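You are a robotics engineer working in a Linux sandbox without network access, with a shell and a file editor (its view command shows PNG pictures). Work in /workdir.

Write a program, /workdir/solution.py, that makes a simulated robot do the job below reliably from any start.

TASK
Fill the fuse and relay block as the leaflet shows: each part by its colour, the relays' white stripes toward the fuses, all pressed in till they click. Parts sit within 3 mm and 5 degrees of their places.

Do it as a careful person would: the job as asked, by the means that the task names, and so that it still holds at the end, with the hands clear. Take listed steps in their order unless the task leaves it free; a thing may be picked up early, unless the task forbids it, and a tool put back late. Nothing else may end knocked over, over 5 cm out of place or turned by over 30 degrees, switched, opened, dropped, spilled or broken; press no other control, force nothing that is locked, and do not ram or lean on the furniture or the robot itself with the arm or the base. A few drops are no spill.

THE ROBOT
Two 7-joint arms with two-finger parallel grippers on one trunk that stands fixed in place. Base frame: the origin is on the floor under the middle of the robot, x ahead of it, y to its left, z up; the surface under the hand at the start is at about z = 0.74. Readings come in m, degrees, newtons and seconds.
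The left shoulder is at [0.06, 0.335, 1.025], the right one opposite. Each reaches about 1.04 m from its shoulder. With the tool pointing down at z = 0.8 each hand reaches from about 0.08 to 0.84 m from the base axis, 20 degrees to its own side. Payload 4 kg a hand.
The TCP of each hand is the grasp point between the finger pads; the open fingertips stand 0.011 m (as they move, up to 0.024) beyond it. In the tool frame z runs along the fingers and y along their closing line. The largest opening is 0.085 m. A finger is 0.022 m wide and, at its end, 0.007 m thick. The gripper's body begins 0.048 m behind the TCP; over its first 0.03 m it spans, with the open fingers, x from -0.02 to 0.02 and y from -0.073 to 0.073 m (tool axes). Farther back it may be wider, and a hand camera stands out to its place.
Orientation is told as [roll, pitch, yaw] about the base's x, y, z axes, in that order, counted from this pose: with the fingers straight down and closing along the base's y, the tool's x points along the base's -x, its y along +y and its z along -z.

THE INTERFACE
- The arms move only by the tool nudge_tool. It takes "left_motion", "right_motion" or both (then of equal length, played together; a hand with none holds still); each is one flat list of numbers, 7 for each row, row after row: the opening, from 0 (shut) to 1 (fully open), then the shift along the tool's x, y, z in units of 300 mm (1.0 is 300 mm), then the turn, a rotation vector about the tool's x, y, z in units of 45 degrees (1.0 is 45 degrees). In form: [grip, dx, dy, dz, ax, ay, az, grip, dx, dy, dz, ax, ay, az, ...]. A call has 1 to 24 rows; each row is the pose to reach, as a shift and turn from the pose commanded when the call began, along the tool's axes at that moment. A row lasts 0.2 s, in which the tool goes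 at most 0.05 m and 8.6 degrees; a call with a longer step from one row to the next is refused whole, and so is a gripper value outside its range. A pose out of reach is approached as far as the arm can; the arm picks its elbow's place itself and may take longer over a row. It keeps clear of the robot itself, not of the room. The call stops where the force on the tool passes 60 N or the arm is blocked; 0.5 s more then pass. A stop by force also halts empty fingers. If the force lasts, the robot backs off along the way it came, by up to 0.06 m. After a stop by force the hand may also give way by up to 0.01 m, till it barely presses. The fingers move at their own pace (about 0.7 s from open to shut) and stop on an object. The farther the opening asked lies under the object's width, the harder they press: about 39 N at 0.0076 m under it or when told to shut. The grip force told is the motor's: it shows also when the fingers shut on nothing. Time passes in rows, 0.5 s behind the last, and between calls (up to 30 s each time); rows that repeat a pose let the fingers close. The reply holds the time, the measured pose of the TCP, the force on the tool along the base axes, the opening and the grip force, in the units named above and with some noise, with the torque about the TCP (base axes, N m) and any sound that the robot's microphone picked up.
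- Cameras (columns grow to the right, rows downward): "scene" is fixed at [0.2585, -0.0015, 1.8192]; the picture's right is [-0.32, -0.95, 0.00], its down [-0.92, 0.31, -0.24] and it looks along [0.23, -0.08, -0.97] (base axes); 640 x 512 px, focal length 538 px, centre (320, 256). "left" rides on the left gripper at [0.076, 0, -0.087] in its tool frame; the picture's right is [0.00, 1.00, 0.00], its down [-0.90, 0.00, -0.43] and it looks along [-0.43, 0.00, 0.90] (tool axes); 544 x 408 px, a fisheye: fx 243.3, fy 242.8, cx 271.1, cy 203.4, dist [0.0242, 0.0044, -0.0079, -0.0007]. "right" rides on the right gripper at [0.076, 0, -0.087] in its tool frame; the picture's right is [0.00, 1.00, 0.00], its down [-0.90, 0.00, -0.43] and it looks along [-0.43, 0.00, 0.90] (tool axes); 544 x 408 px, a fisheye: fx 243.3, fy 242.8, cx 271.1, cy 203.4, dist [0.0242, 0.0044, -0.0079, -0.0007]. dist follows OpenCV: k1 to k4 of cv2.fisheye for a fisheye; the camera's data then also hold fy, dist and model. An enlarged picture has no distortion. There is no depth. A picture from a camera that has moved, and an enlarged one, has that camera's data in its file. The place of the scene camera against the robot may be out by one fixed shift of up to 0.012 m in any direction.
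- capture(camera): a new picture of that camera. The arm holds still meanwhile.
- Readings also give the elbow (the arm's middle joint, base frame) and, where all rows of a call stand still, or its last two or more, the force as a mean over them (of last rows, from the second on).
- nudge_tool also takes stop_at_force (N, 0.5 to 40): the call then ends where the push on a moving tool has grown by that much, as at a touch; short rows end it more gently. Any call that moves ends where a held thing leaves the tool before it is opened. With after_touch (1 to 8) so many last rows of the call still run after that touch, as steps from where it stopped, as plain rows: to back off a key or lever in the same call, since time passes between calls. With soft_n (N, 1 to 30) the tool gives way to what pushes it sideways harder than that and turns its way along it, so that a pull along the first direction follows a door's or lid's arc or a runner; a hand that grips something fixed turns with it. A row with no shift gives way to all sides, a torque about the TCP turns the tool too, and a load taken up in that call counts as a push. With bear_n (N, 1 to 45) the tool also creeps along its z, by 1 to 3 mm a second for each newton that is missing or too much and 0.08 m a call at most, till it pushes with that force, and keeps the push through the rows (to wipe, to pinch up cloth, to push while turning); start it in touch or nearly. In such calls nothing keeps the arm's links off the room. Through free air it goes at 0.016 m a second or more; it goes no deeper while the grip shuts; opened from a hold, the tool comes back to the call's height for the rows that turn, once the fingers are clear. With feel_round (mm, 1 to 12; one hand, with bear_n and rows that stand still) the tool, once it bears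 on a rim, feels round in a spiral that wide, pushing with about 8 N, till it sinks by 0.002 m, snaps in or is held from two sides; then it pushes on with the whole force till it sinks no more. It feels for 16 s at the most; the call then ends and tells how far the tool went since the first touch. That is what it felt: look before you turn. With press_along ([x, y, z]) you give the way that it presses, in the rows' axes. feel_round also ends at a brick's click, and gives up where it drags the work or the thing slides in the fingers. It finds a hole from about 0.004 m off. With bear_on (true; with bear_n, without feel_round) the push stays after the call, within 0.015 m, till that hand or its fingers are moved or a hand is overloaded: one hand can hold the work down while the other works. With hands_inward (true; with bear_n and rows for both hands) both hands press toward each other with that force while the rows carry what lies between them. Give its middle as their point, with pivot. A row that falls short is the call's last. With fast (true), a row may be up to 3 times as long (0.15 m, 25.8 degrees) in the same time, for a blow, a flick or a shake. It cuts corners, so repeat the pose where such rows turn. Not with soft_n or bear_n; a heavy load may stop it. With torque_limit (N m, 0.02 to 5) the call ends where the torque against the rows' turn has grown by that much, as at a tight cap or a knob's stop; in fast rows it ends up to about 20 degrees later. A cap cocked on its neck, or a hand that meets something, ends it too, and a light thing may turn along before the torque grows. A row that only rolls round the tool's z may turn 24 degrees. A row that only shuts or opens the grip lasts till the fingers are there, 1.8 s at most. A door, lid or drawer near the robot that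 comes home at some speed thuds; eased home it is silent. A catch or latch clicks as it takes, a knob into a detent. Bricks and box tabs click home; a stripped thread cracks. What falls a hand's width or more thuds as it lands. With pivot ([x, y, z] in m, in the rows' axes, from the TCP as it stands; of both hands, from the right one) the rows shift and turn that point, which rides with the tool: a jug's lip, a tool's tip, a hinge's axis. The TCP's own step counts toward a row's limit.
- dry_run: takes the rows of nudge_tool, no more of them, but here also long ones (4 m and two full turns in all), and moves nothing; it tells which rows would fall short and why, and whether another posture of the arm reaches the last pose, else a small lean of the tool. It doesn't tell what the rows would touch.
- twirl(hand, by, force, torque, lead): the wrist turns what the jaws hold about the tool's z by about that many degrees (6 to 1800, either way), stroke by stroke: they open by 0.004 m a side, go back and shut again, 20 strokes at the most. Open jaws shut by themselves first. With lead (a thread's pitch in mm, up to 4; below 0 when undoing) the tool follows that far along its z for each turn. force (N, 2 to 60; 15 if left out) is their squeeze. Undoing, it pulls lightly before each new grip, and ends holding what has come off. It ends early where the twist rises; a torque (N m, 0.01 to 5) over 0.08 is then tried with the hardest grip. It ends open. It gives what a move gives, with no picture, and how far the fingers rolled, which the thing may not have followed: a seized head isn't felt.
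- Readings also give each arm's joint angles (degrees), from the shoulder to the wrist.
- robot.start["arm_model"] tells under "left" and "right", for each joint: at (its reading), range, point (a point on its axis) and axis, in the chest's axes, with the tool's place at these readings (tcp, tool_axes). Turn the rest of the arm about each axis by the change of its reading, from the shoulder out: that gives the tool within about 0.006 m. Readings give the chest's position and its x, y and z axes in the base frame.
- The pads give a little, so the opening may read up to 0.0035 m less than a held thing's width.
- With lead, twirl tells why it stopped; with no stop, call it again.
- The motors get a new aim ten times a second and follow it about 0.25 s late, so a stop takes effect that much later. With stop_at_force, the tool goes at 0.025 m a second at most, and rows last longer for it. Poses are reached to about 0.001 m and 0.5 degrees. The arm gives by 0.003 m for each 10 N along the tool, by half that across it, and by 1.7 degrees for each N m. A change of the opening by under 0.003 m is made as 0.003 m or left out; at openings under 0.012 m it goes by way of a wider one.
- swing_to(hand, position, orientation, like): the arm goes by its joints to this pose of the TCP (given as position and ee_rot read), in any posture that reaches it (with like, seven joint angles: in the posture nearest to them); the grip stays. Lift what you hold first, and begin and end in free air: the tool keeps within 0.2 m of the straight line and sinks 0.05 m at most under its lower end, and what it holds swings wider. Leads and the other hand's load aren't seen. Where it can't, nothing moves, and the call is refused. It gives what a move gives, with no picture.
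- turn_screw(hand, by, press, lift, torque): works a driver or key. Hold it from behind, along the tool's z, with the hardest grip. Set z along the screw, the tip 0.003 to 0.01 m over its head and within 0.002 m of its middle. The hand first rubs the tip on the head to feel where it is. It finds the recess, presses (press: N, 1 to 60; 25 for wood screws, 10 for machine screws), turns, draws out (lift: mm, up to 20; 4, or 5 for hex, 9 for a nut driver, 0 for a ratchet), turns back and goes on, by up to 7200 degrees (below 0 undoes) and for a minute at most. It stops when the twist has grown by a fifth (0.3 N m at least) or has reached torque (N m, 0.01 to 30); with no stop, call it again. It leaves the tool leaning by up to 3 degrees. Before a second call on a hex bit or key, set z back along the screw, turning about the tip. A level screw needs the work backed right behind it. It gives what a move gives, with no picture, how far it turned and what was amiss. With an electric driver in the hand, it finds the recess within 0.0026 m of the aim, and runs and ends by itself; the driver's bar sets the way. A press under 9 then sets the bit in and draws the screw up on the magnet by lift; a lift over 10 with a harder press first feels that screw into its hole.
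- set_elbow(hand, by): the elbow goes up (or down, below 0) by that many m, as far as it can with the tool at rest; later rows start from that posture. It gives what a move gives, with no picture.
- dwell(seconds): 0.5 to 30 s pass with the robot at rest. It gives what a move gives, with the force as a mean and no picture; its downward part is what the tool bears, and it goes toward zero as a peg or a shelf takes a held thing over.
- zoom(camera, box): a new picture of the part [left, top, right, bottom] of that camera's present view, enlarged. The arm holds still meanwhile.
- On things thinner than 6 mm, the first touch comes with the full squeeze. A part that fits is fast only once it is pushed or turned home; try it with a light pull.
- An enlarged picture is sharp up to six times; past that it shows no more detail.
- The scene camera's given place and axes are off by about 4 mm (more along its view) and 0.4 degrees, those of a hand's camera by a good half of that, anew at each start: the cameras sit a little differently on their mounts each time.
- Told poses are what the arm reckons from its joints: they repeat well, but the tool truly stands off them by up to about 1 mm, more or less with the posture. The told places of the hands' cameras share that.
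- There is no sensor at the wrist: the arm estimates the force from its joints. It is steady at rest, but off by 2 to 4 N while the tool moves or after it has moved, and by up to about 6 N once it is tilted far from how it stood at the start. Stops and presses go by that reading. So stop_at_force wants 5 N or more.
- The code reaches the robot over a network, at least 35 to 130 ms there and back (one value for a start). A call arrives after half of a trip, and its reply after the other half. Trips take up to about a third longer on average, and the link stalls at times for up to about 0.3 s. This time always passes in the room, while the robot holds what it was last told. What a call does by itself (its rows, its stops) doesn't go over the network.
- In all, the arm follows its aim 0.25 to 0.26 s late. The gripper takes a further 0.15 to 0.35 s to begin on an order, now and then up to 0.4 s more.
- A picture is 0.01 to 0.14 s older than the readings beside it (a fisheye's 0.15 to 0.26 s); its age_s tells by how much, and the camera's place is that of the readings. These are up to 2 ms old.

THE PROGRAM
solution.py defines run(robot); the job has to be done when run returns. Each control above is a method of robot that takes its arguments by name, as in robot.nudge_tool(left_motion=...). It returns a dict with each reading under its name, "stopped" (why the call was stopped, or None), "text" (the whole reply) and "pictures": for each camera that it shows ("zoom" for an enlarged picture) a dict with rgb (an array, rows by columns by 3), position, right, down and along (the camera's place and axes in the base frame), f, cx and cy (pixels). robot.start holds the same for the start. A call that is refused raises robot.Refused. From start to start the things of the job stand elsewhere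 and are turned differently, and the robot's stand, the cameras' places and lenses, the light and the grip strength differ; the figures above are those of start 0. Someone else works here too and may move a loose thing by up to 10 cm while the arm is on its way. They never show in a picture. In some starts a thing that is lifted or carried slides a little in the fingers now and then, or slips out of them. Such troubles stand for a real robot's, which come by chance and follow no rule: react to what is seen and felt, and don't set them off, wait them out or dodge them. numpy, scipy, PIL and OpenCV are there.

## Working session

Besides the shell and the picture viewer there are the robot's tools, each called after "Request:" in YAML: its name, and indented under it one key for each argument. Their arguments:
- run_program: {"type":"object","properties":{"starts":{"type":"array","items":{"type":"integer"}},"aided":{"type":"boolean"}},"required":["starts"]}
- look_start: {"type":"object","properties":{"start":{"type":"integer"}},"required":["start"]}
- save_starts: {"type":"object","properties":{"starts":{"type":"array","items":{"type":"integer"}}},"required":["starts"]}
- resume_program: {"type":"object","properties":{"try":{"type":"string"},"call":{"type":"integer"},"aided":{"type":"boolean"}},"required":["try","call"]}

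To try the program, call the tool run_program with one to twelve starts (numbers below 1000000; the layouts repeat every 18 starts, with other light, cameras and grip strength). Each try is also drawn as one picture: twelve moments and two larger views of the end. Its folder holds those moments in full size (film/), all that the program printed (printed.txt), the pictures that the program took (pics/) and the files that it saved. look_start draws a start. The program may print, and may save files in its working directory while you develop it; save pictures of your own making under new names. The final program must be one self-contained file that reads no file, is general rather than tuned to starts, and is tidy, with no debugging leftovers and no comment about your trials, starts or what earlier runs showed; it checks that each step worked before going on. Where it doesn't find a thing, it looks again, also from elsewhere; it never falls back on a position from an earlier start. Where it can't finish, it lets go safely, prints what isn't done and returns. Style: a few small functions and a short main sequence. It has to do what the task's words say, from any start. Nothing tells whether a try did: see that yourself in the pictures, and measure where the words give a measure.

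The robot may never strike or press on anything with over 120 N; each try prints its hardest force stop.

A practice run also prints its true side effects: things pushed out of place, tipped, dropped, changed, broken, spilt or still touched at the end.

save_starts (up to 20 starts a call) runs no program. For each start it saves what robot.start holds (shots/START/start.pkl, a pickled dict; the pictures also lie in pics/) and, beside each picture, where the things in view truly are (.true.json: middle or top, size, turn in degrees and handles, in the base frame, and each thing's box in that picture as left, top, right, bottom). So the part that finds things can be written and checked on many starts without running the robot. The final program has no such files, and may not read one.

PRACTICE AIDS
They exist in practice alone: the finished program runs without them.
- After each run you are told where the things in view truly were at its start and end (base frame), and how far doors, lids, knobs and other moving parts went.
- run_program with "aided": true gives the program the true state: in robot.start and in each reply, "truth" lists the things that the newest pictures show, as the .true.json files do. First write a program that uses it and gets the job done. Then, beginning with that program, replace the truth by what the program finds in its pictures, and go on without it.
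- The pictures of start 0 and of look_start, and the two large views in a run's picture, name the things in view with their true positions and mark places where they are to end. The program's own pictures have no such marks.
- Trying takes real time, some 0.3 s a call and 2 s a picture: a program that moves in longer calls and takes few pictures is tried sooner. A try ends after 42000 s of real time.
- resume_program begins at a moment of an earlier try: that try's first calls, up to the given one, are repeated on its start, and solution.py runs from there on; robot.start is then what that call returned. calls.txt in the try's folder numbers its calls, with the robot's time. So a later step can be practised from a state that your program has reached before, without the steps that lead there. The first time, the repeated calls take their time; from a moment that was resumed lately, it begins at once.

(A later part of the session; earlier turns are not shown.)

```bash
cd /workdir/dev; cat d_models.py e_find.py
```

```text
# ---------------------------------------------------------------- the things (sizes in mm)

def around(centre, half):
    return centre - half, centre + half


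TABLE, TRAY_TOP, BLOCK_TOP = 0.74, 0.758, 0.785
RELAY_PINS = [(8.4, 0, False), (-7.5, 0, True), (0, 8.4, True), (0, -8.4, True)]
SHAPES = {
    'relay': Shape([box(14, 14, 13.5, cut=1.5),
                    box((-12.2, -7.5), 11.8, (13.5, 13.8), 'white'), box((-4.4, 12.2), 8.8, (13.5, 13.8), 'label'),
                    *[box(around(x, 3.2 if lengthwise else 0.4), around(y, 0.4 if lengthwise else 3.2), (-24.5, -13.5),
                          'brass', 1.2, 'xz-' if lengthwise else 'yz-') for x, y, lengthwise in RELAY_PINS]]),
    'blade': Shape([box(13.5, 3.75, (-11, 8), cut=0.8), box(14.6, 4.65, (7, 11), cut=0.8),
                    box(7, 3.5, (11, 11.3), 'label'),
                    *[box(around(x, 4), 0.4, (-23, -11), 'steel', 1.3, 'xz-') for x in (-8, 8)]]),
    'cartridge': Shape([box(7.55, 9.05, 14.55, cut=1.3, cuts='xz- yz-'), box(4, 6, (14.55, 14.95), 'label')]),
    'plug': Shape([box(18, 10, 13, cut=2), box(11, 6.1, (-25, -13), cut=1.3, cuts='xz- yz-'),
                   *[box(around(x, 1.8), 6, (13, 28), 'wires') for x in (-9.3, 0, 9.3)]]),
}
SOCKETS = {
    'relay': [(56, 92 - 46 * k) for k in range(5)],
    'blade': [(0, 95 - 38 * k) for k in range(6)],
    'cartridge': [(-54, 92 - 46 * k) for k in range(5)],
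    'plug': [(40, -143), (-40, -143)],
}
PLAN = {
    'relay': ['black', 'blue', 'grey', 'black', 'blue'],
    'blade': ['yellow', 'red', 'green', 'orange', 'yellow', 'blue'],
    'cartridge': ['green', 'pink', 'yellow', 'pink', 'red'],
    'plug': ['white', 'brown'],
}


def block_face():
    def patch(x, y, long, wide, layer, paint):
        return box(around(x, long), around(y, wide), (0.01 * layer - 0.01, 0.01 * layer), paint)
    pads = {'relay': (15, 15), 'blade': (15.1, 6.1), 'cartridge': (13.05, 13.05), 'plug': (15.55, 15.55)}
    solids = [box(85, (-169, 120.5), (-0.1, 0))]
    solids += [patch(*place, *pads[kind], 2, 'pad') for kind in SOCKETS for place in SOCKETS[kind]]
    solids += [patch(x + dx, y + dy, *((3.8, 1.3) if lengthwise else (1.3, 3.8)), 4, 'body')
               for x, y in SOCKETS['relay'] for dx, dy, lengthwise in RELAY_PINS]
    solids += [patch(x + dx, y, 4.7, 1.3, 4, 'body') for x, y in SOCKETS['blade'] for dx in (-8, 8)]
    return Shape(solids, step=0.003)


LEAN = pose(turn(Y, 30))
SHAPES.update(block=block_face(), tray=Shape([box(85, 85, (-18, 0))], step=0.005),
              leaflet=Shape([placed(box((0, 0.1), *sides), LEAN) for sides in (
                  (210, (2, 8)), ((-210, -204), (8, 60)), ((204, 210), (8, 60)))], step=0.004))
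BODIES = {
    'relay': [box(14, 14, 13.5), box((-11, 9), 9, (-24.5, -13.5))],
    'blade': [box(14.2, 4.4, 11), box(12, 0.5, (-23, -11))],
    'cartridge': [box(7.55, 9.05, 14.55)],
    'plug': [box(18, 10, 13), box(11, 6.1, (-25, -13)), box(11, 6, (13, 28))],
    'block': [box(85, (-169, 121), (-45, 0)), box(88, (-160, 112), (-45, -4)),
              *[box(around(x, 10), (-186, 138), (-45, -40)) for x in (-50, 50)],
              *[box(around(x, 5.5), (-183, 135), (-45, -35)) for x in (-50, 50)]],
    'tray': [box(85, 85, (-18, 0))],
    'leaflet': [placed(box((-4, 8), 215, (0, 302)), LEAN), box((0, 195), 215, (0, 4))],
}


def tip_reach(width):
    """How far the fingertips stand beyond the TCP at an opening (m)."""
    return 0.024 - 0.057 + np.sqrt(0.057 ** 2 - (width / 2 - 0.0063) ** 2)


def hand_solids(width, spread=0.0):
    """Boxes round the gripper, with the fingers anywhere between an opening and `spread` wider on each side."""
    half, tip, more = 500 * width, 1000 * tip_reach(width), 1000 * spread
    fingers = [box(x, (side * (half + y[0]), side * (half + y[1] + more)), (tip + z[0], tip + z[1]))
               for x, y, z in [(11, (0, 7.5), (-37.5, 0)), (7.5, (7.5, 14.5), (-38, -4)), (14, (0, 32), (-60, -37))]
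               for side in (-1, 1)]
    return fingers + [box(19.5, 68, (-90, -35)), box(41, 41, (-190, -75)), box(45, 45, (-370, -190)),
                      box((38, 103), 17, (-122, -82)), box((-58, -30), 19, (-127, -82)), box((0, 80), 48, (-170, -140))]


# ---------------------------------------------------------------- finding things

FLAT = (0.01, 0.01, 1e-5, 0.001, 0.001, 5)
LYING = (0.005, 0.005, 0.0003, 1, 1, 10)
LEANING = (0.005, 0.005, 0.003, 10, 10, 10)
IN_HAND = (0.004, 0.0007, 0.004, 1, 8, 1)
IN_SOCKET = (0.001, 0.001, 0.004, 3, 3, 2)
SLIGHT = (0.0007, 0.0007, 0.0007, 0.05, 0.05, 0.2)
FIXTURES = {  # the height of the face that is sought, its yaws, and how far its origin may lie from a seed
    'block': (BLOCK_TOP, range(0, 360, 5), 0.18),
    'tray': (TRAY_TOP, range(0, 90, 5), 0.1),
    'leaflet': (TABLE, range(-20, 21), 0.1),
}
PLAIN = (-0.07, 0.07), (-0.09, 0.1)
PAINTS = {  # ranges of the three values of View.colours
    'red': [((0.42, 2), (-0.28, 0.1), (-2, 2))],
    'pink': [((0.17, 0.55), (0.06, 0.35), (-2, 2)), ((0.4, 0.7), (0.18, 0.45), (-2, -0.2))],
    'blue': [((-0.7, -0.1), (0.17, 0.8), (-2, 2))],
    'green': [((-1.3, -0.17), (-0.9, -0.1), (-2, 2))],
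    'yellow': [((0.0, 0.24), (-2, -0.48), (-0.45, 2))],
    'orange': [((0.28, 0.7), (-1.5, -0.32), (-0.5, 2))],
    'brown': [((0.17, 0.4), (-0.34, -0.07), (-2, 0.05))],
    'tan': [((0.06, 0.2), (-0.4, -0.12), (-0.55, 2))],
    'brass': [((0.04, 0.3), (-0.9, -0.22), (-2, -0.05))],
    'black': [(*PLAIN, (-3, -0.45))],
    'grey': [(*PLAIN, (-0.5, 0.1))],
    'pad': [(*PLAIN, (-0.42, -0.03))],
    'white': [(*PLAIN, (0.03, 2))],
    'table': [(*PLAIN, (-0.5, 2))],
    'plain': [(*PLAIN, (-3, 2))],
}
PAINTS['label'] = PAINTS['steel'] = PAINTS['plain']
PAINTS['wires'] = PAINTS['red'] + PAINTS['yellow'] + PAINTS['brass'] + PAINTS['black']


def likeness(colours, paint):
    """How well colours pass for a paint, from 0 to 1."""
    low, high = np.moveaxis(np.array(PAINTS[paint], np.float32), -1, 0)
    excess = np.maximum(low - colours[..., None, :], colours[..., None, :] - high) / np.float32([0.015, 0.015, 0.04])
    return expit(-excess.max(-1).min(-1))


def edge_field(image, faint):
    """Edges as vectors of twice their angle, so that either side may be the brighter."""
    dx, dy = (cv2.Sobel(image, cv2.CV_32F, *order, scale=1 / 4).reshape(*image.shape[:2], -1) for order in ((1, 0), (0, 1)))
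    xx, yy, xy = (np.einsum('ijk,ijk->ij', a, b) for a, b in ((dx, dx), (dy, dy), (dx, dy)))
    return np.dstack([xx - yy, 2 * xy]) / (xx + yy + faint ** 2)[..., None]


def level_grid(centre, count, pixel):
    steps = (np.arange(count) - (count - 1) / 2) * pixel
    return centre + np.dstack([*np.meshgrid(steps, steps), np.zeros((count, count))])


def laid_flat(points, eye):
    """Where the lines of sight to some points meet the plane z = 0."""
    return eye[:2] + (points[..., :2] - eye[:2]) * eye[2] / np.maximum(eye[2] - points[..., 2:], 0.3 * eye[2])


def stencils(shape, poses, eye, count, pixel):
    """Draws a shape's paints and edges in many poses, as seen from `eye` and laid flat on a grid in the plane z = 0."""
    canvas = np.zeros((len(poses), 2 * count, 2 * count, 4), np.uint8)
    heights = ((eye - poses[:, :3, 3]) * poses[:, :3, 2]).sum(1)
    outlines = [(16 * (2 * laid_flat(apply(poses, hull), eye) / pixel + count - 0.5)).round().astype(np.int32)
                for hull in shape.hulls]
    depths = [np.maximum(hull[:, 2].min() - heights, heights - hull[:, 2].max()) for hull in shape.hulls]
    inks = [tuple(255 * (paint == other) for other in shape.paints) for _, paint in shape.solids]
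    for k, order in enumerate(np.argsort(depths, 0)[::-1].T):
        for solid in order:
            cv2.fillConvexPoly(canvas[k], cv2.convexHull(outlines[solid][k]), inks[solid], shift=4)
    sheet = cv2.resize(canvas.reshape(-1, 2 * count, 4), None, fx=0.5, fy=0.5, interpolation=cv2.INTER_AREA)
    sheet = sheet[..., :len(shape.paints)] / np.float32(255)
    return np.dstack([sheet, edge_field(sheet, 0.5)]).reshape(len(poses), -1)


def evidence(thing, view, grid, pixel, known):
    """What each point of a grid says for each of a thing's paints, and for an edge."""
    paints, colours, counts = SHAPES[thing.kind].paints, view.colours(grid), unexplained(view, grid, known)
    gains = [likeness(colours, thing.colour if paint == 'body' else paint) for paint in paints]
    gains = [gain - max(0.4, (gain * counts).sum() / (counts.sum() + 1), paint == 'steel') for gain, paint in zip(gains, paints)]
    edges = edge_field(view.tones(grid), 0.1) * max(0.6, 0.0015 / pixel)
    return (np.dstack([*gains, edges]) * counts[..., None]).astype(np.float32)


def votes(thing, poses, views, centre, pixel, span=0, known=()):
    """Scores (mm²) of a thing in many poses, each shifted over the level by up to `span` grid steps."""
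    shape, total = SHAPES[thing.kind], np.zeros((len(poses), 2 * span + 1, 2 * span + 1))
    for view in views:
        plane = pose(Rotation.align_vectors(Z if span else unit(view.eye - centre), Z)[0].as_matrix(), centre)
        local, eye = inverse(plane) @ poses, apply(inverse(plane), view.eye)
        count = 2 * int(min(np.abs(laid_flat(apply(local, shape.corners), eye)).max(), 3 * shape.radius) / pixel + 3)
        maps = evidence(thing, view, apply(plane, level_grid(np.zeros(3), count + 2 * span, pixel)), pixel, known)
        windows = np.lib.stride_tricks.sliding_window_view(maps, (count, count, maps.shape[2]))
        for batch in np.array_split(np.arange(len(poses)), min(len(poses), len(poses) * count ** 2 // 300000 + 1)):
            drawn = stencils(shape, local[batch], eye, count, pixel)
            for k, row in enumerate(windows):
                total[batch, k] += drawn @ row.reshape(len(row), -1).T
    return total.reshape(len(poses), -1) * (1000 * pixel) ** 2 / len(views)


def unexplained(view, points, known):
    """Which points show in a view and neither before nor behind a known thing."""
    free = view.shows(points + 0.006 * unit(view.eye - points))
    behind = view.eye + 1.5 * (points[free] - view.eye)
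    free[free] = ~hidden([solid for thing in known for solid in thing.solids(0.001)], behind, view.eye)
    return free


class Thing:
    def __init__(self, kind, colour, T=None):
        self.kind, self.colour, self.pose = kind, colour, T
        self.seated, self.socket, self.held, self.misses, self.tries = False, None, None, [], 0

    def __str__(self):
        return f'{self.colour} {self.kind}'

    def solids(self, grown=0.0):
        return [placed((planes + [0, 0, 0, grown], paint), self.pose) for planes, paint in BODIES[self.kind]]

    def load(self):
        """Its solids in the frame of the tool that holds it."""
        return [placed(solid, self.held) for solid in BODIES[self.kind]]

    def left_at(self, T):
        self.pose, self.held, self.misses, self.tries = T, None, [], 0


def rests(kind, levels, tilts=(0, 90, 180), rolls=90, step=10):
    """The ways in which a part may lie on these levels, about the origin."""
    corners, poses = SHAPES[kind].corners, []
    full = 360 if kind == 'relay' else 180
    for tilt, level in itertools.product(tilts, levels):
        for roll in range(0, full, rolls) if tilt % 180 else (0,):
            R = turn(Y, tilt) @ turn(Z, roll)
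            heights = {level - (corners @ R[2]).min()}
            if tilt == 0 and level > TABLE:
                heights.add(level + BODIES[kind][0][0][4, 3])
            poses += [pose(turn(Z, yaw) @ R, height * Z)
                      for height in heights for yaw in range(0, 360 if tilt % 180 else full, step)]
    return np.array(poses)


def guesses(thing, poses, views, seed, pixel, span, known=(), most=6):
    """The best few unlike poses of a thing near a place, with their scores."""
    poses = pose(place=seed * [1, 1, 0]) @ poses
    scores = votes(thing, poses, views, seed, pixel, span, known)
    shifts = level_grid(np.zeros(3), 2 * span + 1, pixel).reshape(-1, 3)[scores.argmax(1)]
    best = []
    for k in np.argsort(-scores.max(1)):
        T = shifted(poses[k], shifts[k])
        if all(np.trace(T[:3, :3].T @ other[:3, :3]) < 2.8 or abs(T[2, 3] - other[2, 3]) > 0.003 for _, other in best):
            best.append((scores[k].max(), T))
        if len(best) == most:
            break
    return best


def views_of(views, place, known, most=4):
    """The best clear views of a place, no two from the same spot."""
    def margin(view):
        pixel = view.project(place)
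        return min(pixel.min(), (view.size - pixel).min()) / view.scale(place)

    def worth(view):
        return view.scale(place) * min(margin(view), 0.03) ** 2 * view.past(solids).shows(spots).mean() ** 2
    solids, spots, chosen = screens(known, place), level_grid(place, 5, 0.007), []
    spots[..., 2] = level_under(spots, known) + 0.01
    for view in sorted((view for view in views if margin(view) > 0.005 and worth(view)), key=worth, reverse=True):
        if all(np.linalg.norm(view.eye - other.eye) > 0.02 for other in chosen):
            chosen.append(view)
    return chosen[:most]


def mosaic(views, grid, share, known=()):
    """The mean over all views of some share of their colours, on a grid of points."""
    total, count = np.zeros(grid.shape[:2]), np.zeros(grid.shape[:2])
    for view in views:
        free = unexplained(view, grid, known)
        if free.any():
            total[free] += share(view.colours(grid[free][None])[0])
            count += free
    return total / np.maximum(count, 1)


def bench(height, pixel):
    x, y = np.meshgrid(np.arange(0.25, 1.0, pixel), np.arange(-0.64, 0.64, pixel))
    return np.dstack([x, y, np.full(x.shape, height)])


def peaks(share, grid, radius, most):
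    """The places where a share stands out most over a patch of about that radius."""
    pixels = radius / (grid[0, 1, 0] - grid[0, 0, 0])
    strength = cv2.GaussianBlur(share, (0, 0), pixels) - cv2.GaussianBlur(share, (0, 0), 2.5 * pixels)
    tops = np.flatnonzero((strength == cv2.dilate(strength, np.ones((2 * int(2 * pixels) + 1,) * 2))) & (strength > 0.01))
    return grid.reshape(-1, 3)[tops[np.argsort(-strength.flat[tops])[:most]]]


def find_table(views):
    """The planes that bound the table's top."""
    grid = bench(TABLE, 0.008)
    plain = mosaic(views, grid, lambda colours: likeness(colours, 'table')) > 0.5
    labels = cv2.connectedComponents(cv2.erode(plain.astype(np.uint8), np.ones((3, 3))))[1]
    sides = ConvexHull(grid[labels == np.bincount(labels[labels > 0]).argmax()][:, :2]).equations
    return np.column_stack([sides[:, :2], np.zeros(len(sides)), -sides[:, 2]])


def find_fixture(thing, views, table, known):
    """Finds the block, a tray or the leaflet; tells whether it did."""
    height, yaws, span = FIXTURES[thing.kind]
    if thing.kind == 'leaflet':
        seeds = apply(known[0].pose, np.array([[0.19, y, height - BLOCK_TOP] for y in (-0.025, 0.08, -0.13)]))
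    else:
        grid = bench(height, 0.008)
        share = mosaic(views, grid, lambda colours: likeness(colours, thing.colour), known)
        seeds = peaks(share * (outside(table, grid) < 0), grid, 0.056, 3)
    for seed in seeds:
        near = [view for view in views if view.shows(level_grid(seed, 7, 0.04)).sum() > 5]
        poses, finer = np.array([pose(turn(Z, yaw), height * Z) for yaw in yaws]), []
        for _, T in guesses(thing, poses, near, seed, 0.005, round(span / 0.005), known, most=2) if near else ():
            poses = np.array([pose(turn(Z, yaw) @ T[:3, :3], height * Z) for yaw in np.arange(-4, 4.1, 0.5)])
            finer += guesses(thing, poses, near, T[:3, 3], 0.002, 8, known, most=1)
        if finer:
            T = max(finer, key=lambda guess: guess[0])[1]
            T = fit(SHAPES[thing.kind], T, near, [0.003, 0.002, 0.002, 0.001, 0.001], FLAT)
            if agreement(SHAPES[thing.kind], T, near, 0.0015) > 0.45 or thing.kind == 'block' and block_marks(near, T):
                thing.pose = T
                return True
    return False


def level_under(points, known):
    """The height of the table, tray or block under each point."""
    levels = np.full(points.shape[:-1], TABLE)
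    for thing in known:
        if thing.kind in ('tray', 'block'):
            levels[outside(thing.solids()[0][0][:4], points) < 0] = thing.pose[2, 3]
    return levels


def masks_at(place, known):
    """The known things that no part near a place can stand on."""
    on_block = level_under(place[None], known)[0] > TRAY_TOP + 0.01 and place[2] > BLOCK_TOP
    return [thing for thing in known if thing.kind != 'tray' and not (on_block and thing.kind == 'block')]


def screens(known, place):
    """The solids of the known things that are near enough to a place to hide it."""
    return [solid for thing in known for solid in thing.solids(-0.0005) if outside(solid[0], place) < 0.06]


def lookalikes(kind, T):
    """Poses in which a part's body fills the same place."""
    turns = {'relay': [turn(Z, roll) for roll in (90, 180, 270)], 'cartridge': [turn(X, 180)]}
    return np.array([T] + [T @ pose(R) for R in turns.get(kind, ())])


def label_shown(T, views):
    """Above zero where a cartridge shows its label at the top and none at the foot; below zero for the reverse."""
    total = 0
    for view, end in itertools.product(views, (1, -1)):
        spots = apply(T, level_grid(end * 0.0147 * Z, 5, 0.001) * [1, 2, 1])
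        facing = end * T[:3, 2] @ unit(view.eye - spots[2, 2])
        if facing > 0.1:
            tint = np.linalg.norm(view.colours(spots)[..., :2], axis=2)
            total += end * facing * np.mean(view.shows(spots) * np.clip((0.17 - tint) / 0.08, -1, 1))
    return total / len(views)


def sharpen(part, starts, views, known, slack, axes=np.eye(3), doubt=0):
    """Fits a part from some starting poses; gives its score, agreement and pose.

    A lookalike is taken only if it scores better by `doubt`."""
    shape, place = SHAPES[part.kind], starts[0][:3, 3]
    views, masks = [view.past(screens(known, place)) for view in views], masks_at(place, known)
    poses = np.array([fit(shape, T, views, [0.002, 0.0012, 0.0008], slack, axes) for T in starts])
    scores = votes(part, np.concatenate([lookalikes(part.kind, T) for T in poses]), views, place, 0.0007, known=masks)
    best = poses[scores.reshape(len(poses), -1).max(1).argmax()]
    poses = np.array([fit(shape, T, views, [0.0008, 0.0005, 0.0004, 0.0003], slack, axes) for T in lookalikes(part.kind, best)])
    scores = votes(part, poses, views, best[:3, 3], 0.0005, known=masks)[:, 0]
    labels = [100 * label_shown(T, views) if part.kind == 'cartridge' else 0 for T in poses]
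    best = np.argmax(scores + labels - doubt * (np.arange(len(poses)) > 0))
    return scores[best], agreement(shape, poses[best], views, 0.0008), poses[best]


def locate(part, views, seed, known):
    """A part's score, agreement and pose near a place: lying, standing or, failing that, leaning or sunk in a socket."""
    span = 0.022 if part.kind == 'relay' else 0.016
    levels = np.unique(level_under(level_grid(seed, 3, span), known))
    on_block, found = levels[-1] > TRAY_TOP + 0.01, [(0, 0, None)]
    tries = [(rests(part.kind, levels), LYING, 1),
             (rests(part.kind, levels, (30, 55, 80, 100, 125, 150), 30, 20), LEANING, 0.92)]
    if on_block:
        tries.insert(0, (rests(part.kind, [BLOCK_TOP - 0.007], (0, 180)), IN_SOCKET, 1))
    for poses, slack, credit in tries:
        starts = guesses(part, poses, views, seed, 0.002, int(span / 0.002), masks_at(seed, known))
        if starts[0][0] > 80:
            score, edges, T = sharpen(part, [T for _, T in starts], views, known, slack)
            found.append((credit * score, edges, T))
        if slack is LYING and not 0.2 < max(edges for _, edges, _ in found) < 0.75:
            break
    return max(found, key=lambda guess: guess[0])


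def merit(guess):
    """How good a guess is: nothing, unless both the colours and the outline fit."""
    score, edges, _ = guess
    return score * edges if score > 130 and edges > 0.45 else 0


def rivals(part):
    """The sorts of parts that may be taken for this one, with its own."""
    colours = ('black', 'grey') if part.colour in ('black', 'grey') else (part.colour,)
    return sorted({(kind, colour) for kind in PLAN for colour in PLAN[kind] if colour in colours})


def seeds_of(colour, views, table, known, most):
    """Places that show a part's colour or, for one with none, anything that is neither table nor tray."""
    def shares(paints, grid, masks):
        return mosaic(views, grid, lambda colours: sum(likeness(colours, paint) for paint in paints), masks)
    paints = {'white': ['white', 'red', 'yellow'], 'black': ['brass'], 'grey': ['brass']}.get(colour, [colour])
    grid, others = bench(TABLE + 0.014, 0.003), [thing for thing in known if thing.kind != 'tray']
    if colour in ('black', 'grey'):
        share = np.where(level_under(grid, known) > TABLE, shares(['plain'], grid, others),
                         mosaic(views, grid, lambda colours: 1 - likeness(colours, 'table'), known))
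    else:
        share = shares(paints, grid, others)
    seeds = peaks(share * (outside(table, grid) < -0.01), grid, 0.009, most + 4 * (colour in ('black', 'grey')))
    grid = bench(BLOCK_TOP + 0.01, 0.003)
    share = shares(paints, grid, [thing for thing in others if thing.kind != 'block'])
    return [*seeds, *peaks(share * (level_under(grid, known) > TRAY_TOP + 0.01), grid, 0.009, 2)]


def find_parts(parts, views, table, known):
    """Gives a pose to each of these parts that shows in the views."""
    for colours in ('brown', 'blue', 'green', 'pink', 'orange', 'yellow', 'red', 'white', 'black grey'):
        group, sightings = [part for part in parts if part.colour in colours.split()], []
        for seed in seeds_of(group[0].colour, views, table, known, len(group) + 2) if group else ():
            near = views_of(views, seed, known)
            found = {sort: locate(Thing(*sort), near, seed, known) for sort in {(part.kind, part.colour) for part in group} if near}
            if any(merit(guess) for guess in found.values()):
                sightings.append((max(found.values(), key=merit), [found[part.kind, part.colour] for part in group]))
        taken, distinct = [thing.pose[:3, 3] for thing in known if thing.kind in PLAN], []
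        for (_, _, T), row in sorted(sightings, key=lambda sighting: -merit(sighting[0])):
            if all(np.linalg.norm(T[:3, 3] - other) > 0.014 for other in taken):
                taken.append(T[:3, 3])
                distinct.append(row)
        merits = np.reshape([[merit(guess) for guess in row] for row in distinct], (len(distinct), len(group)))
        for row, column in zip(*linear_sum_assignment(merits, maximize=True)):
            if merits[row, column]:
                group[column].pose = distinct[row][column][2]
                known = known + [group[column]]


def block_marks(views, T):
    """For each view that shows the block well: points of its face, the pixels where they show and the scale there."""
    shape, marks = SHAPES['block'], []
    levels = np.array([pose(T[:3, :3], height * Z) for height in BLOCK_TOP + np.linspace(-0.012, 0.012, 9)])
    for view in views:
        if view.shows(apply(T, shape.points)).mean() > 0.25:
            seen = guesses(Thing('block', 'black'), levels, [view], T[:3, 3], 0.0015, 9)[0][1]
            seen = fit(shape, seen, [view], [0.002, 0.0015, 0.001, 0.001, 0.0006, 0.0004, 0.0004], (0.005,) * 3 + (1,) * 3)
            points = shape.points[view.shows(apply(seen, shape.points))][::5]
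            if agreement(shape, seen, [view]) > 0.6:
                marks.append((view, points, view.project(apply(seen, points)), view.scale(apply(seen, points))[:, None]))
    return marks


def calibrate(arm, views, block):
    """Finds how the camera truly sits on the hand, from the block seen with the hand turned several ways.

    Gives the block's pose as that camera has it."""
    def block_at(x):
        return block.pose @ motion(np.array([*x[6:8], 0, 0, 0, x[8]]))

    def misses(x):
        T, errors = block_at(x), [x / spread / 3]
        for view, points, pixels, scale in marks:
            view.adjust(motion(x))
            errors.append(1000 * ((view.project(apply(T, points)) - pixels) / scale).ravel())
        return np.concatenate(errors)
    x, spread = np.zeros(9), np.array([0.003] * 3 + [0.3] * 3 + [0.01, 0.01, 1])
    white = np.median([view.white for view in views], 0)
    for _ in range(2):
        marks = block_marks(views, block_at(x))
        x = least_squares(misses, x, x_scale=spread, loss='soft_l1', f_scale=0.3).x
        for view in views:
            view.adjust(motion(x), white)
    log('calibrated', len(marks), x[:3] * 1000, x[3:6], block_at(x)[:3, 3] * 1000, np.degrees(block_at(x)[1, 0]).round(2), np.abs(misses(x)).mean().round(2))
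    if len(marks) < 4 or np.abs(misses(x)).mean() > 0.5:
        raise Trouble('the pictures of the block do not agree')
    arm.mount, arm.white = motion(x), white
    return block_at(x)
```

```bash
cd /workdir/dev; cat f_plan.py
```

```text
# ---------------------------------------------------------------- planning grasps

SPREAD = 0.002
LEEWAY = 0.0025
REGRASP = 6.0
SEAT_HEIGHTS = {'relay': 0.0135, 'blade': 0.011, 'cartridge': 0.0035, 'plug': 0.013}
PIN_GRIPS = {'relay': 0.011, 'blade': 0.012, 'cartridge': 0.0}
STABLE = {'relay': [(0, 0), (90, 0), (90, 90), (90, 180), (90, 270)], 'blade': [(90, 90), (90, 270)],
          'cartridge': [(0, 0), (90, 0), (90, 90), (90, 180), (90, 270)], 'plug': [(90, 90), (90, 270)]}
TRUNK = box((-200, 170), 450, (0, 1100))


class Grasps:
    """Ways to hold a part: the tool's poses in the part's frame, the widths held and a cost for a poor hold."""

    def __init__(self, poses, widths, flaws):
        self.poses, self.widths, self.flaws = np.array(poses), np.array(widths), np.array(flaws)
        turns = self.poses[:, :3, :3].reshape(-1, 9).round(4) + 0
        _, self.samples, self.sample_of = np.unique(turns, axis=0, return_index=True, return_inverse=True)


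def overlap(kind, grasp, width):
    """The area (mm²) on which a pad meets a part's body, and how far (mm) its middle lies off the body's."""
    half = BODIES[kind][0][0][1::2, 3].copy()
    closing = np.abs(grasp[:3, 1]).argmax()
    steps = [np.linspace(-0.95, 0.95, 20) * h if k != closing else [0] for k, h in enumerate(half)]
    face = np.stack(np.meshgrid(*steps), -1).reshape(-1, 3)
    x, _, z = apply(inverse(grasp), face).T
    held = face[(np.abs(x) < 0.011) & (z < tip_reach(width)) & (z > tip_reach(width) - 0.0375)]
    return len(held) * 1e4 * half.prod() / half[closing], 1000 * np.linalg.norm(held.sum(0) * [1, 1, 0.3]) / max(len(held), 1)


@functools.cache
def grasps_of(kind):
    half, found = BODIES[kind][0][0][1::2, 3], []
    for closing, angle in itertools.product(range(3 if kind in PIN_GRIPS else 2), np.arange(0, 360, 7.5)):
        pins = PIN_GRIPS[kind] if closing == 2 else 0
        width, y = 2 * half[closing] + pins, np.eye(3)[closing]
        z = turn(y, angle) @ np.roll(y, 1)
        x, sides = np.cross(y, z), np.delete(np.eye(3), closing, 0)
        tips = [np.append(np.sign(z @ side + 1e-6) * (half @ side - 0.011 * abs(x @ side) - depths), 0)
                for side in sides for depths in [np.array([-7, -3, 1.2, 3.5, 6.5, 9.5, 13, 17]) / 1000]]
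        for tip in itertools.product(*tips):
            grasp = pose(np.column_stack([x, y, z]), tip @ sides - tip_reach(width) * z - pins / 2 * y)
            area, off = overlap(kind, grasp, width)
            if area > 30 and apply(inverse(grasp), SHAPES[kind].corners)[:, 2].min() > -0.033:
                flaw = 100 / area + off / 8 + 400 * pins
                found += [(grasp, width, flaw), (grasp @ pose(turn(Z, 180)), width, flaw)]
    return Grasps(*zip(*found))


def grasp_costs(grasps, places, arm, obstacles, rough=False, margin=PLANNED):
    """The cost of each grasp with the part in each place; infinite where the hand collides or cannot reach.

    With `rough`, one grasp stands for all that are turned alike."""
    samples = places[:, None] @ grasps.poses[grasps.samples]
    slope, skew = -samples[..., 2, 2], np.abs(samples[..., 2, 1])
    usable = (slope > 0.33) & (skew < 0.75) & (samples[..., 1, 3] * arm.side > -0.3)
    strain = np.full(usable.shape, np.inf, np.float32)
    strain[usable] = arm.chain.strain(samples[usable], 0.12, margin) + (1 - slope + skew)[usable]
    if rough:
        usable = np.isfinite(strain)
        strain[usable] += np.where(clearance(hand_solids(0.04), samples[usable], obstacles) > 0.005, 0, np.inf)
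    costs = strain[:, grasps.sample_of]
    heights, height_of = np.unique(places[:, 2].round(5) + 0, axis=0, return_inverse=True)
    for width in np.unique(grasps.widths):
        hand, same = hand_solids(width, SPREAD), np.flatnonzero(grasps.widths == width)
        corners = np.column_stack([Shape(hand, 1).corners, np.ones(8 * len(hand))])
        gaps = np.float32([(height @ grasps.poses[same] @ corners.T).min(1) - TABLE for height in heights])[height_of]
        if not rough:
            k, j = np.nonzero(np.isfinite(costs[:, same]) & (gaps > 0))
            gaps[k, j] = np.minimum(gaps[k, j], clearance(hand, places[k] @ grasps.poses[same[j]], obstacles))
            k, j = k[gaps[k, j] > 0], j[gaps[k, j] > 0]
            gaps[k, j] *= np.isfinite(arm.chain.strain(places[k] @ grasps.poses[same[j]], 0.12, NEEDED + 0.5))
        costs[:, same] += np.where(gaps > 0.0004, 0.0006 / gaps.clip(0.0004, 0.006), np.inf)
    return costs


def seats_of(kind, number, block_pose):
    place = (*np.divide(SOCKETS[kind][number], 1000), SEAT_HEIGHTS[kind])
    return np.array([block_pose @ pose(turn(Z, yaw), place) for yaw in ((0,) if kind == 'relay' else (0, 180))])


def staging_places(kind, things, table):
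    """Poses in which a part can be set down on free spots of the table, to be taken anew."""
    solids, places = [solid for thing in things for solid in thing.solids()], []
    for y in (-0.3, -0.15, 0, 0.15, 0.3):
        spots = np.array([(x, y + dy, TABLE + 0.002) for x in np.arange(0.35, 0.56, 0.02) for dy in (-0.05, -0.025, 0, 0.025, 0.05)])
        room = np.min([outside(planes, spots) for planes in [planes for planes, _ in solids]], 0)
        room = np.minimum(room, -outside(table, spots) - 0.01)
        best = (room.clip(0, 0.07) - 0.1 * np.abs(spots[:, 0] - 0.42) - 0.05 * np.abs(spots[:, 1] - y)).argmax()
        for (tilt, roll), yaw in itertools.product(STABLE[kind] if room[best] > 0.036 else (), range(0, 360, 30)):
            R = turn(Z, yaw) @ turn(Y, tilt) @ turn(Z, roll)
            places.append(pose(R, (*spots[best, :2], TABLE - (SHAPES[kind].corners @ R[2]).min())))
    return np.array(places).reshape(-1, 4, 4)


def solids_of(things):
    return [TRUNK] + [solid for thing in things for solid in thing.solids()]


def fingertips(top, yaws, tilts, width=0):
    """Poses of the tool in which the lowest edge or the ends of the fingers touch a point."""
    tools = [upright(yaw, top, tilt) for yaw in yaws for tilt in tilts]
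    return np.array([shifted(G, 0.011 * np.sign(G[2, 0].round(3)) * G[:3, 0] - tip_reach(width) * G[:3, 2]) for G in tools])


def single(grasp, width):
    return Grasps([grasp], [width], [0])


def suits(arm, grasp, width, place, obstacles):
    """Whether an arm can hold a part so in a place."""
    return np.isfinite(grasp_costs(single(grasp, width), place[None], arm, obstacles, margin=NEEDED + 0.5)[0, 0])


class Planner:
    """Works out how a part gets to its seat: at once, or set down and taken anew once or twice on the way."""

    def __init__(self, part, seats, arms, things, table):
        self.part, self.seats, self.arms, self.things, self.table = part, seats, arms, things, table
        self.grasps, self.obstacles = grasps_of(part.kind), solids_of(things)
        self.places, self.rests = seats, np.zeros(len(seats))
        self.puts = list(self.costs(seats) + self.grasps.flaws + 2 * (1 + (seats[0] @ self.grasps.poses)[:, 2, 2]))

    def costs(self, places, rough=False):
        return np.stack([grasp_costs(self.grasps, places, arm, self.obstacles, rough) for arm in self.arms], 1)

    def onward(self):
        """For each arm and grasp, the cost of the best way on to the seat."""
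        return functools.reduce(np.minimum, (put + rest for put, rest in zip(self.puts, self.rests)))

    def add_stops(self):
        if len(self.places) == len(self.seats):
            stops = staging_places(self.part.kind, self.things, self.table)
            for first in range(0, len(stops), 30):
                self.puts += list(self.costs(stops[first:first + 30], rough=True).astype(np.float16))
            self.places = np.concatenate([self.seats, stops])
            for _ in range(2):
                onward = self.onward() + self.grasps.flaws + REGRASP
                self.rests = np.append(self.rests[:len(self.seats)], [(put + onward).min() for put in self.puts[len(self.seats):]])

    def first_step(self):
        """The arm, grasp and width to take the part with and the place to carry it to, or None."""
        take = self.costs(self.part.pose[None])[0] + self.grasps.flaws
        for missed in self.part.misses:
            take += 5 * (np.einsum('nij,ij->n', self.part.pose[:3, :3] @ self.grasps.poses[:, :3, :3], missed) > 2.75)
        if np.isfinite(take).any() and (take + self.onward()).min() > REGRASP + 4:
            self.add_stops()
        total = take + self.onward()
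        arm, grasp = np.unravel_index(total.argmin(), total.shape)
        place = self.places[np.argmin([put[arm, grasp] for put in self.puts] + self.rests)]
        if np.isfinite(total.min()):
            return self.arms[arm], self.grasps.poses[grasp], self.grasps.widths[grasp], place

    def place_for(self, arm, grasp, width):
        """Where to carry the part to as it is held now, or None."""
        for _ in range(2):
            total = self.rests + grasp_costs(single(grasp, width), pose(place=LEEWAY * Z) @ self.places, arm, self.obstacles)[:, 0]
            if np.isfinite(total.min()):
                return self.places[total.argmin()]
            self.add_stops()

    def drag(self):
        """The arm, its pose and the shift to drag a part by its top to where it can be taken, or None."""
        T, body = self.part.pose, BODIES[self.part.kind]
        top = T[:3, 3] + Z * (body[0][0][1::2, 3] @ np.abs(T[2, :3]))
        tools = fingertips(top, range(0, 360, 15), (0, 15, 30, -15, -30))
        touches, best = Grasps(inverse(T) @ tools, np.zeros(len(tools)), np.zeros(len(tools))), (np.inf, None)
        tight = min(clearance(body, T[None], self.obstacles)[0], 0) - 0.0007
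        for length, heading in itertools.product((0.015, 0.03, 0.05, 0.08, 0.12), range(0, 360, 15)):
            shift = length * turn(Z, heading) @ X
            path = line(T, shifted(T, shift), 3 + int(length / 0.012))
            rub = max(0, tight - clearance(body, path, self.obstacles).min())
            cost = 30 * length + 5 * (rub > 0) + 1000 * rub
            if (rub < 0.012 and cost + 1.5 < best[0] and np.ptp(level_under(path[:, :3, 3], self.things)) == 0
                    and outside(self.table, path[-1, :3, 3]) < -0.04):
                holds = np.array([grasp_costs(touches, path, arm, self.obstacles).max(0) for arm in self.arms])
                cost += holds.min() + (self.costs(path[-1:]) + self.grasps.flaws).min()
                arm, touch = np.unravel_index(holds.argmin(), holds.shape)
                if cost < best[0]:
                    best = cost, (self.arms[arm], tools[touch], shift)
        return best[1]
```

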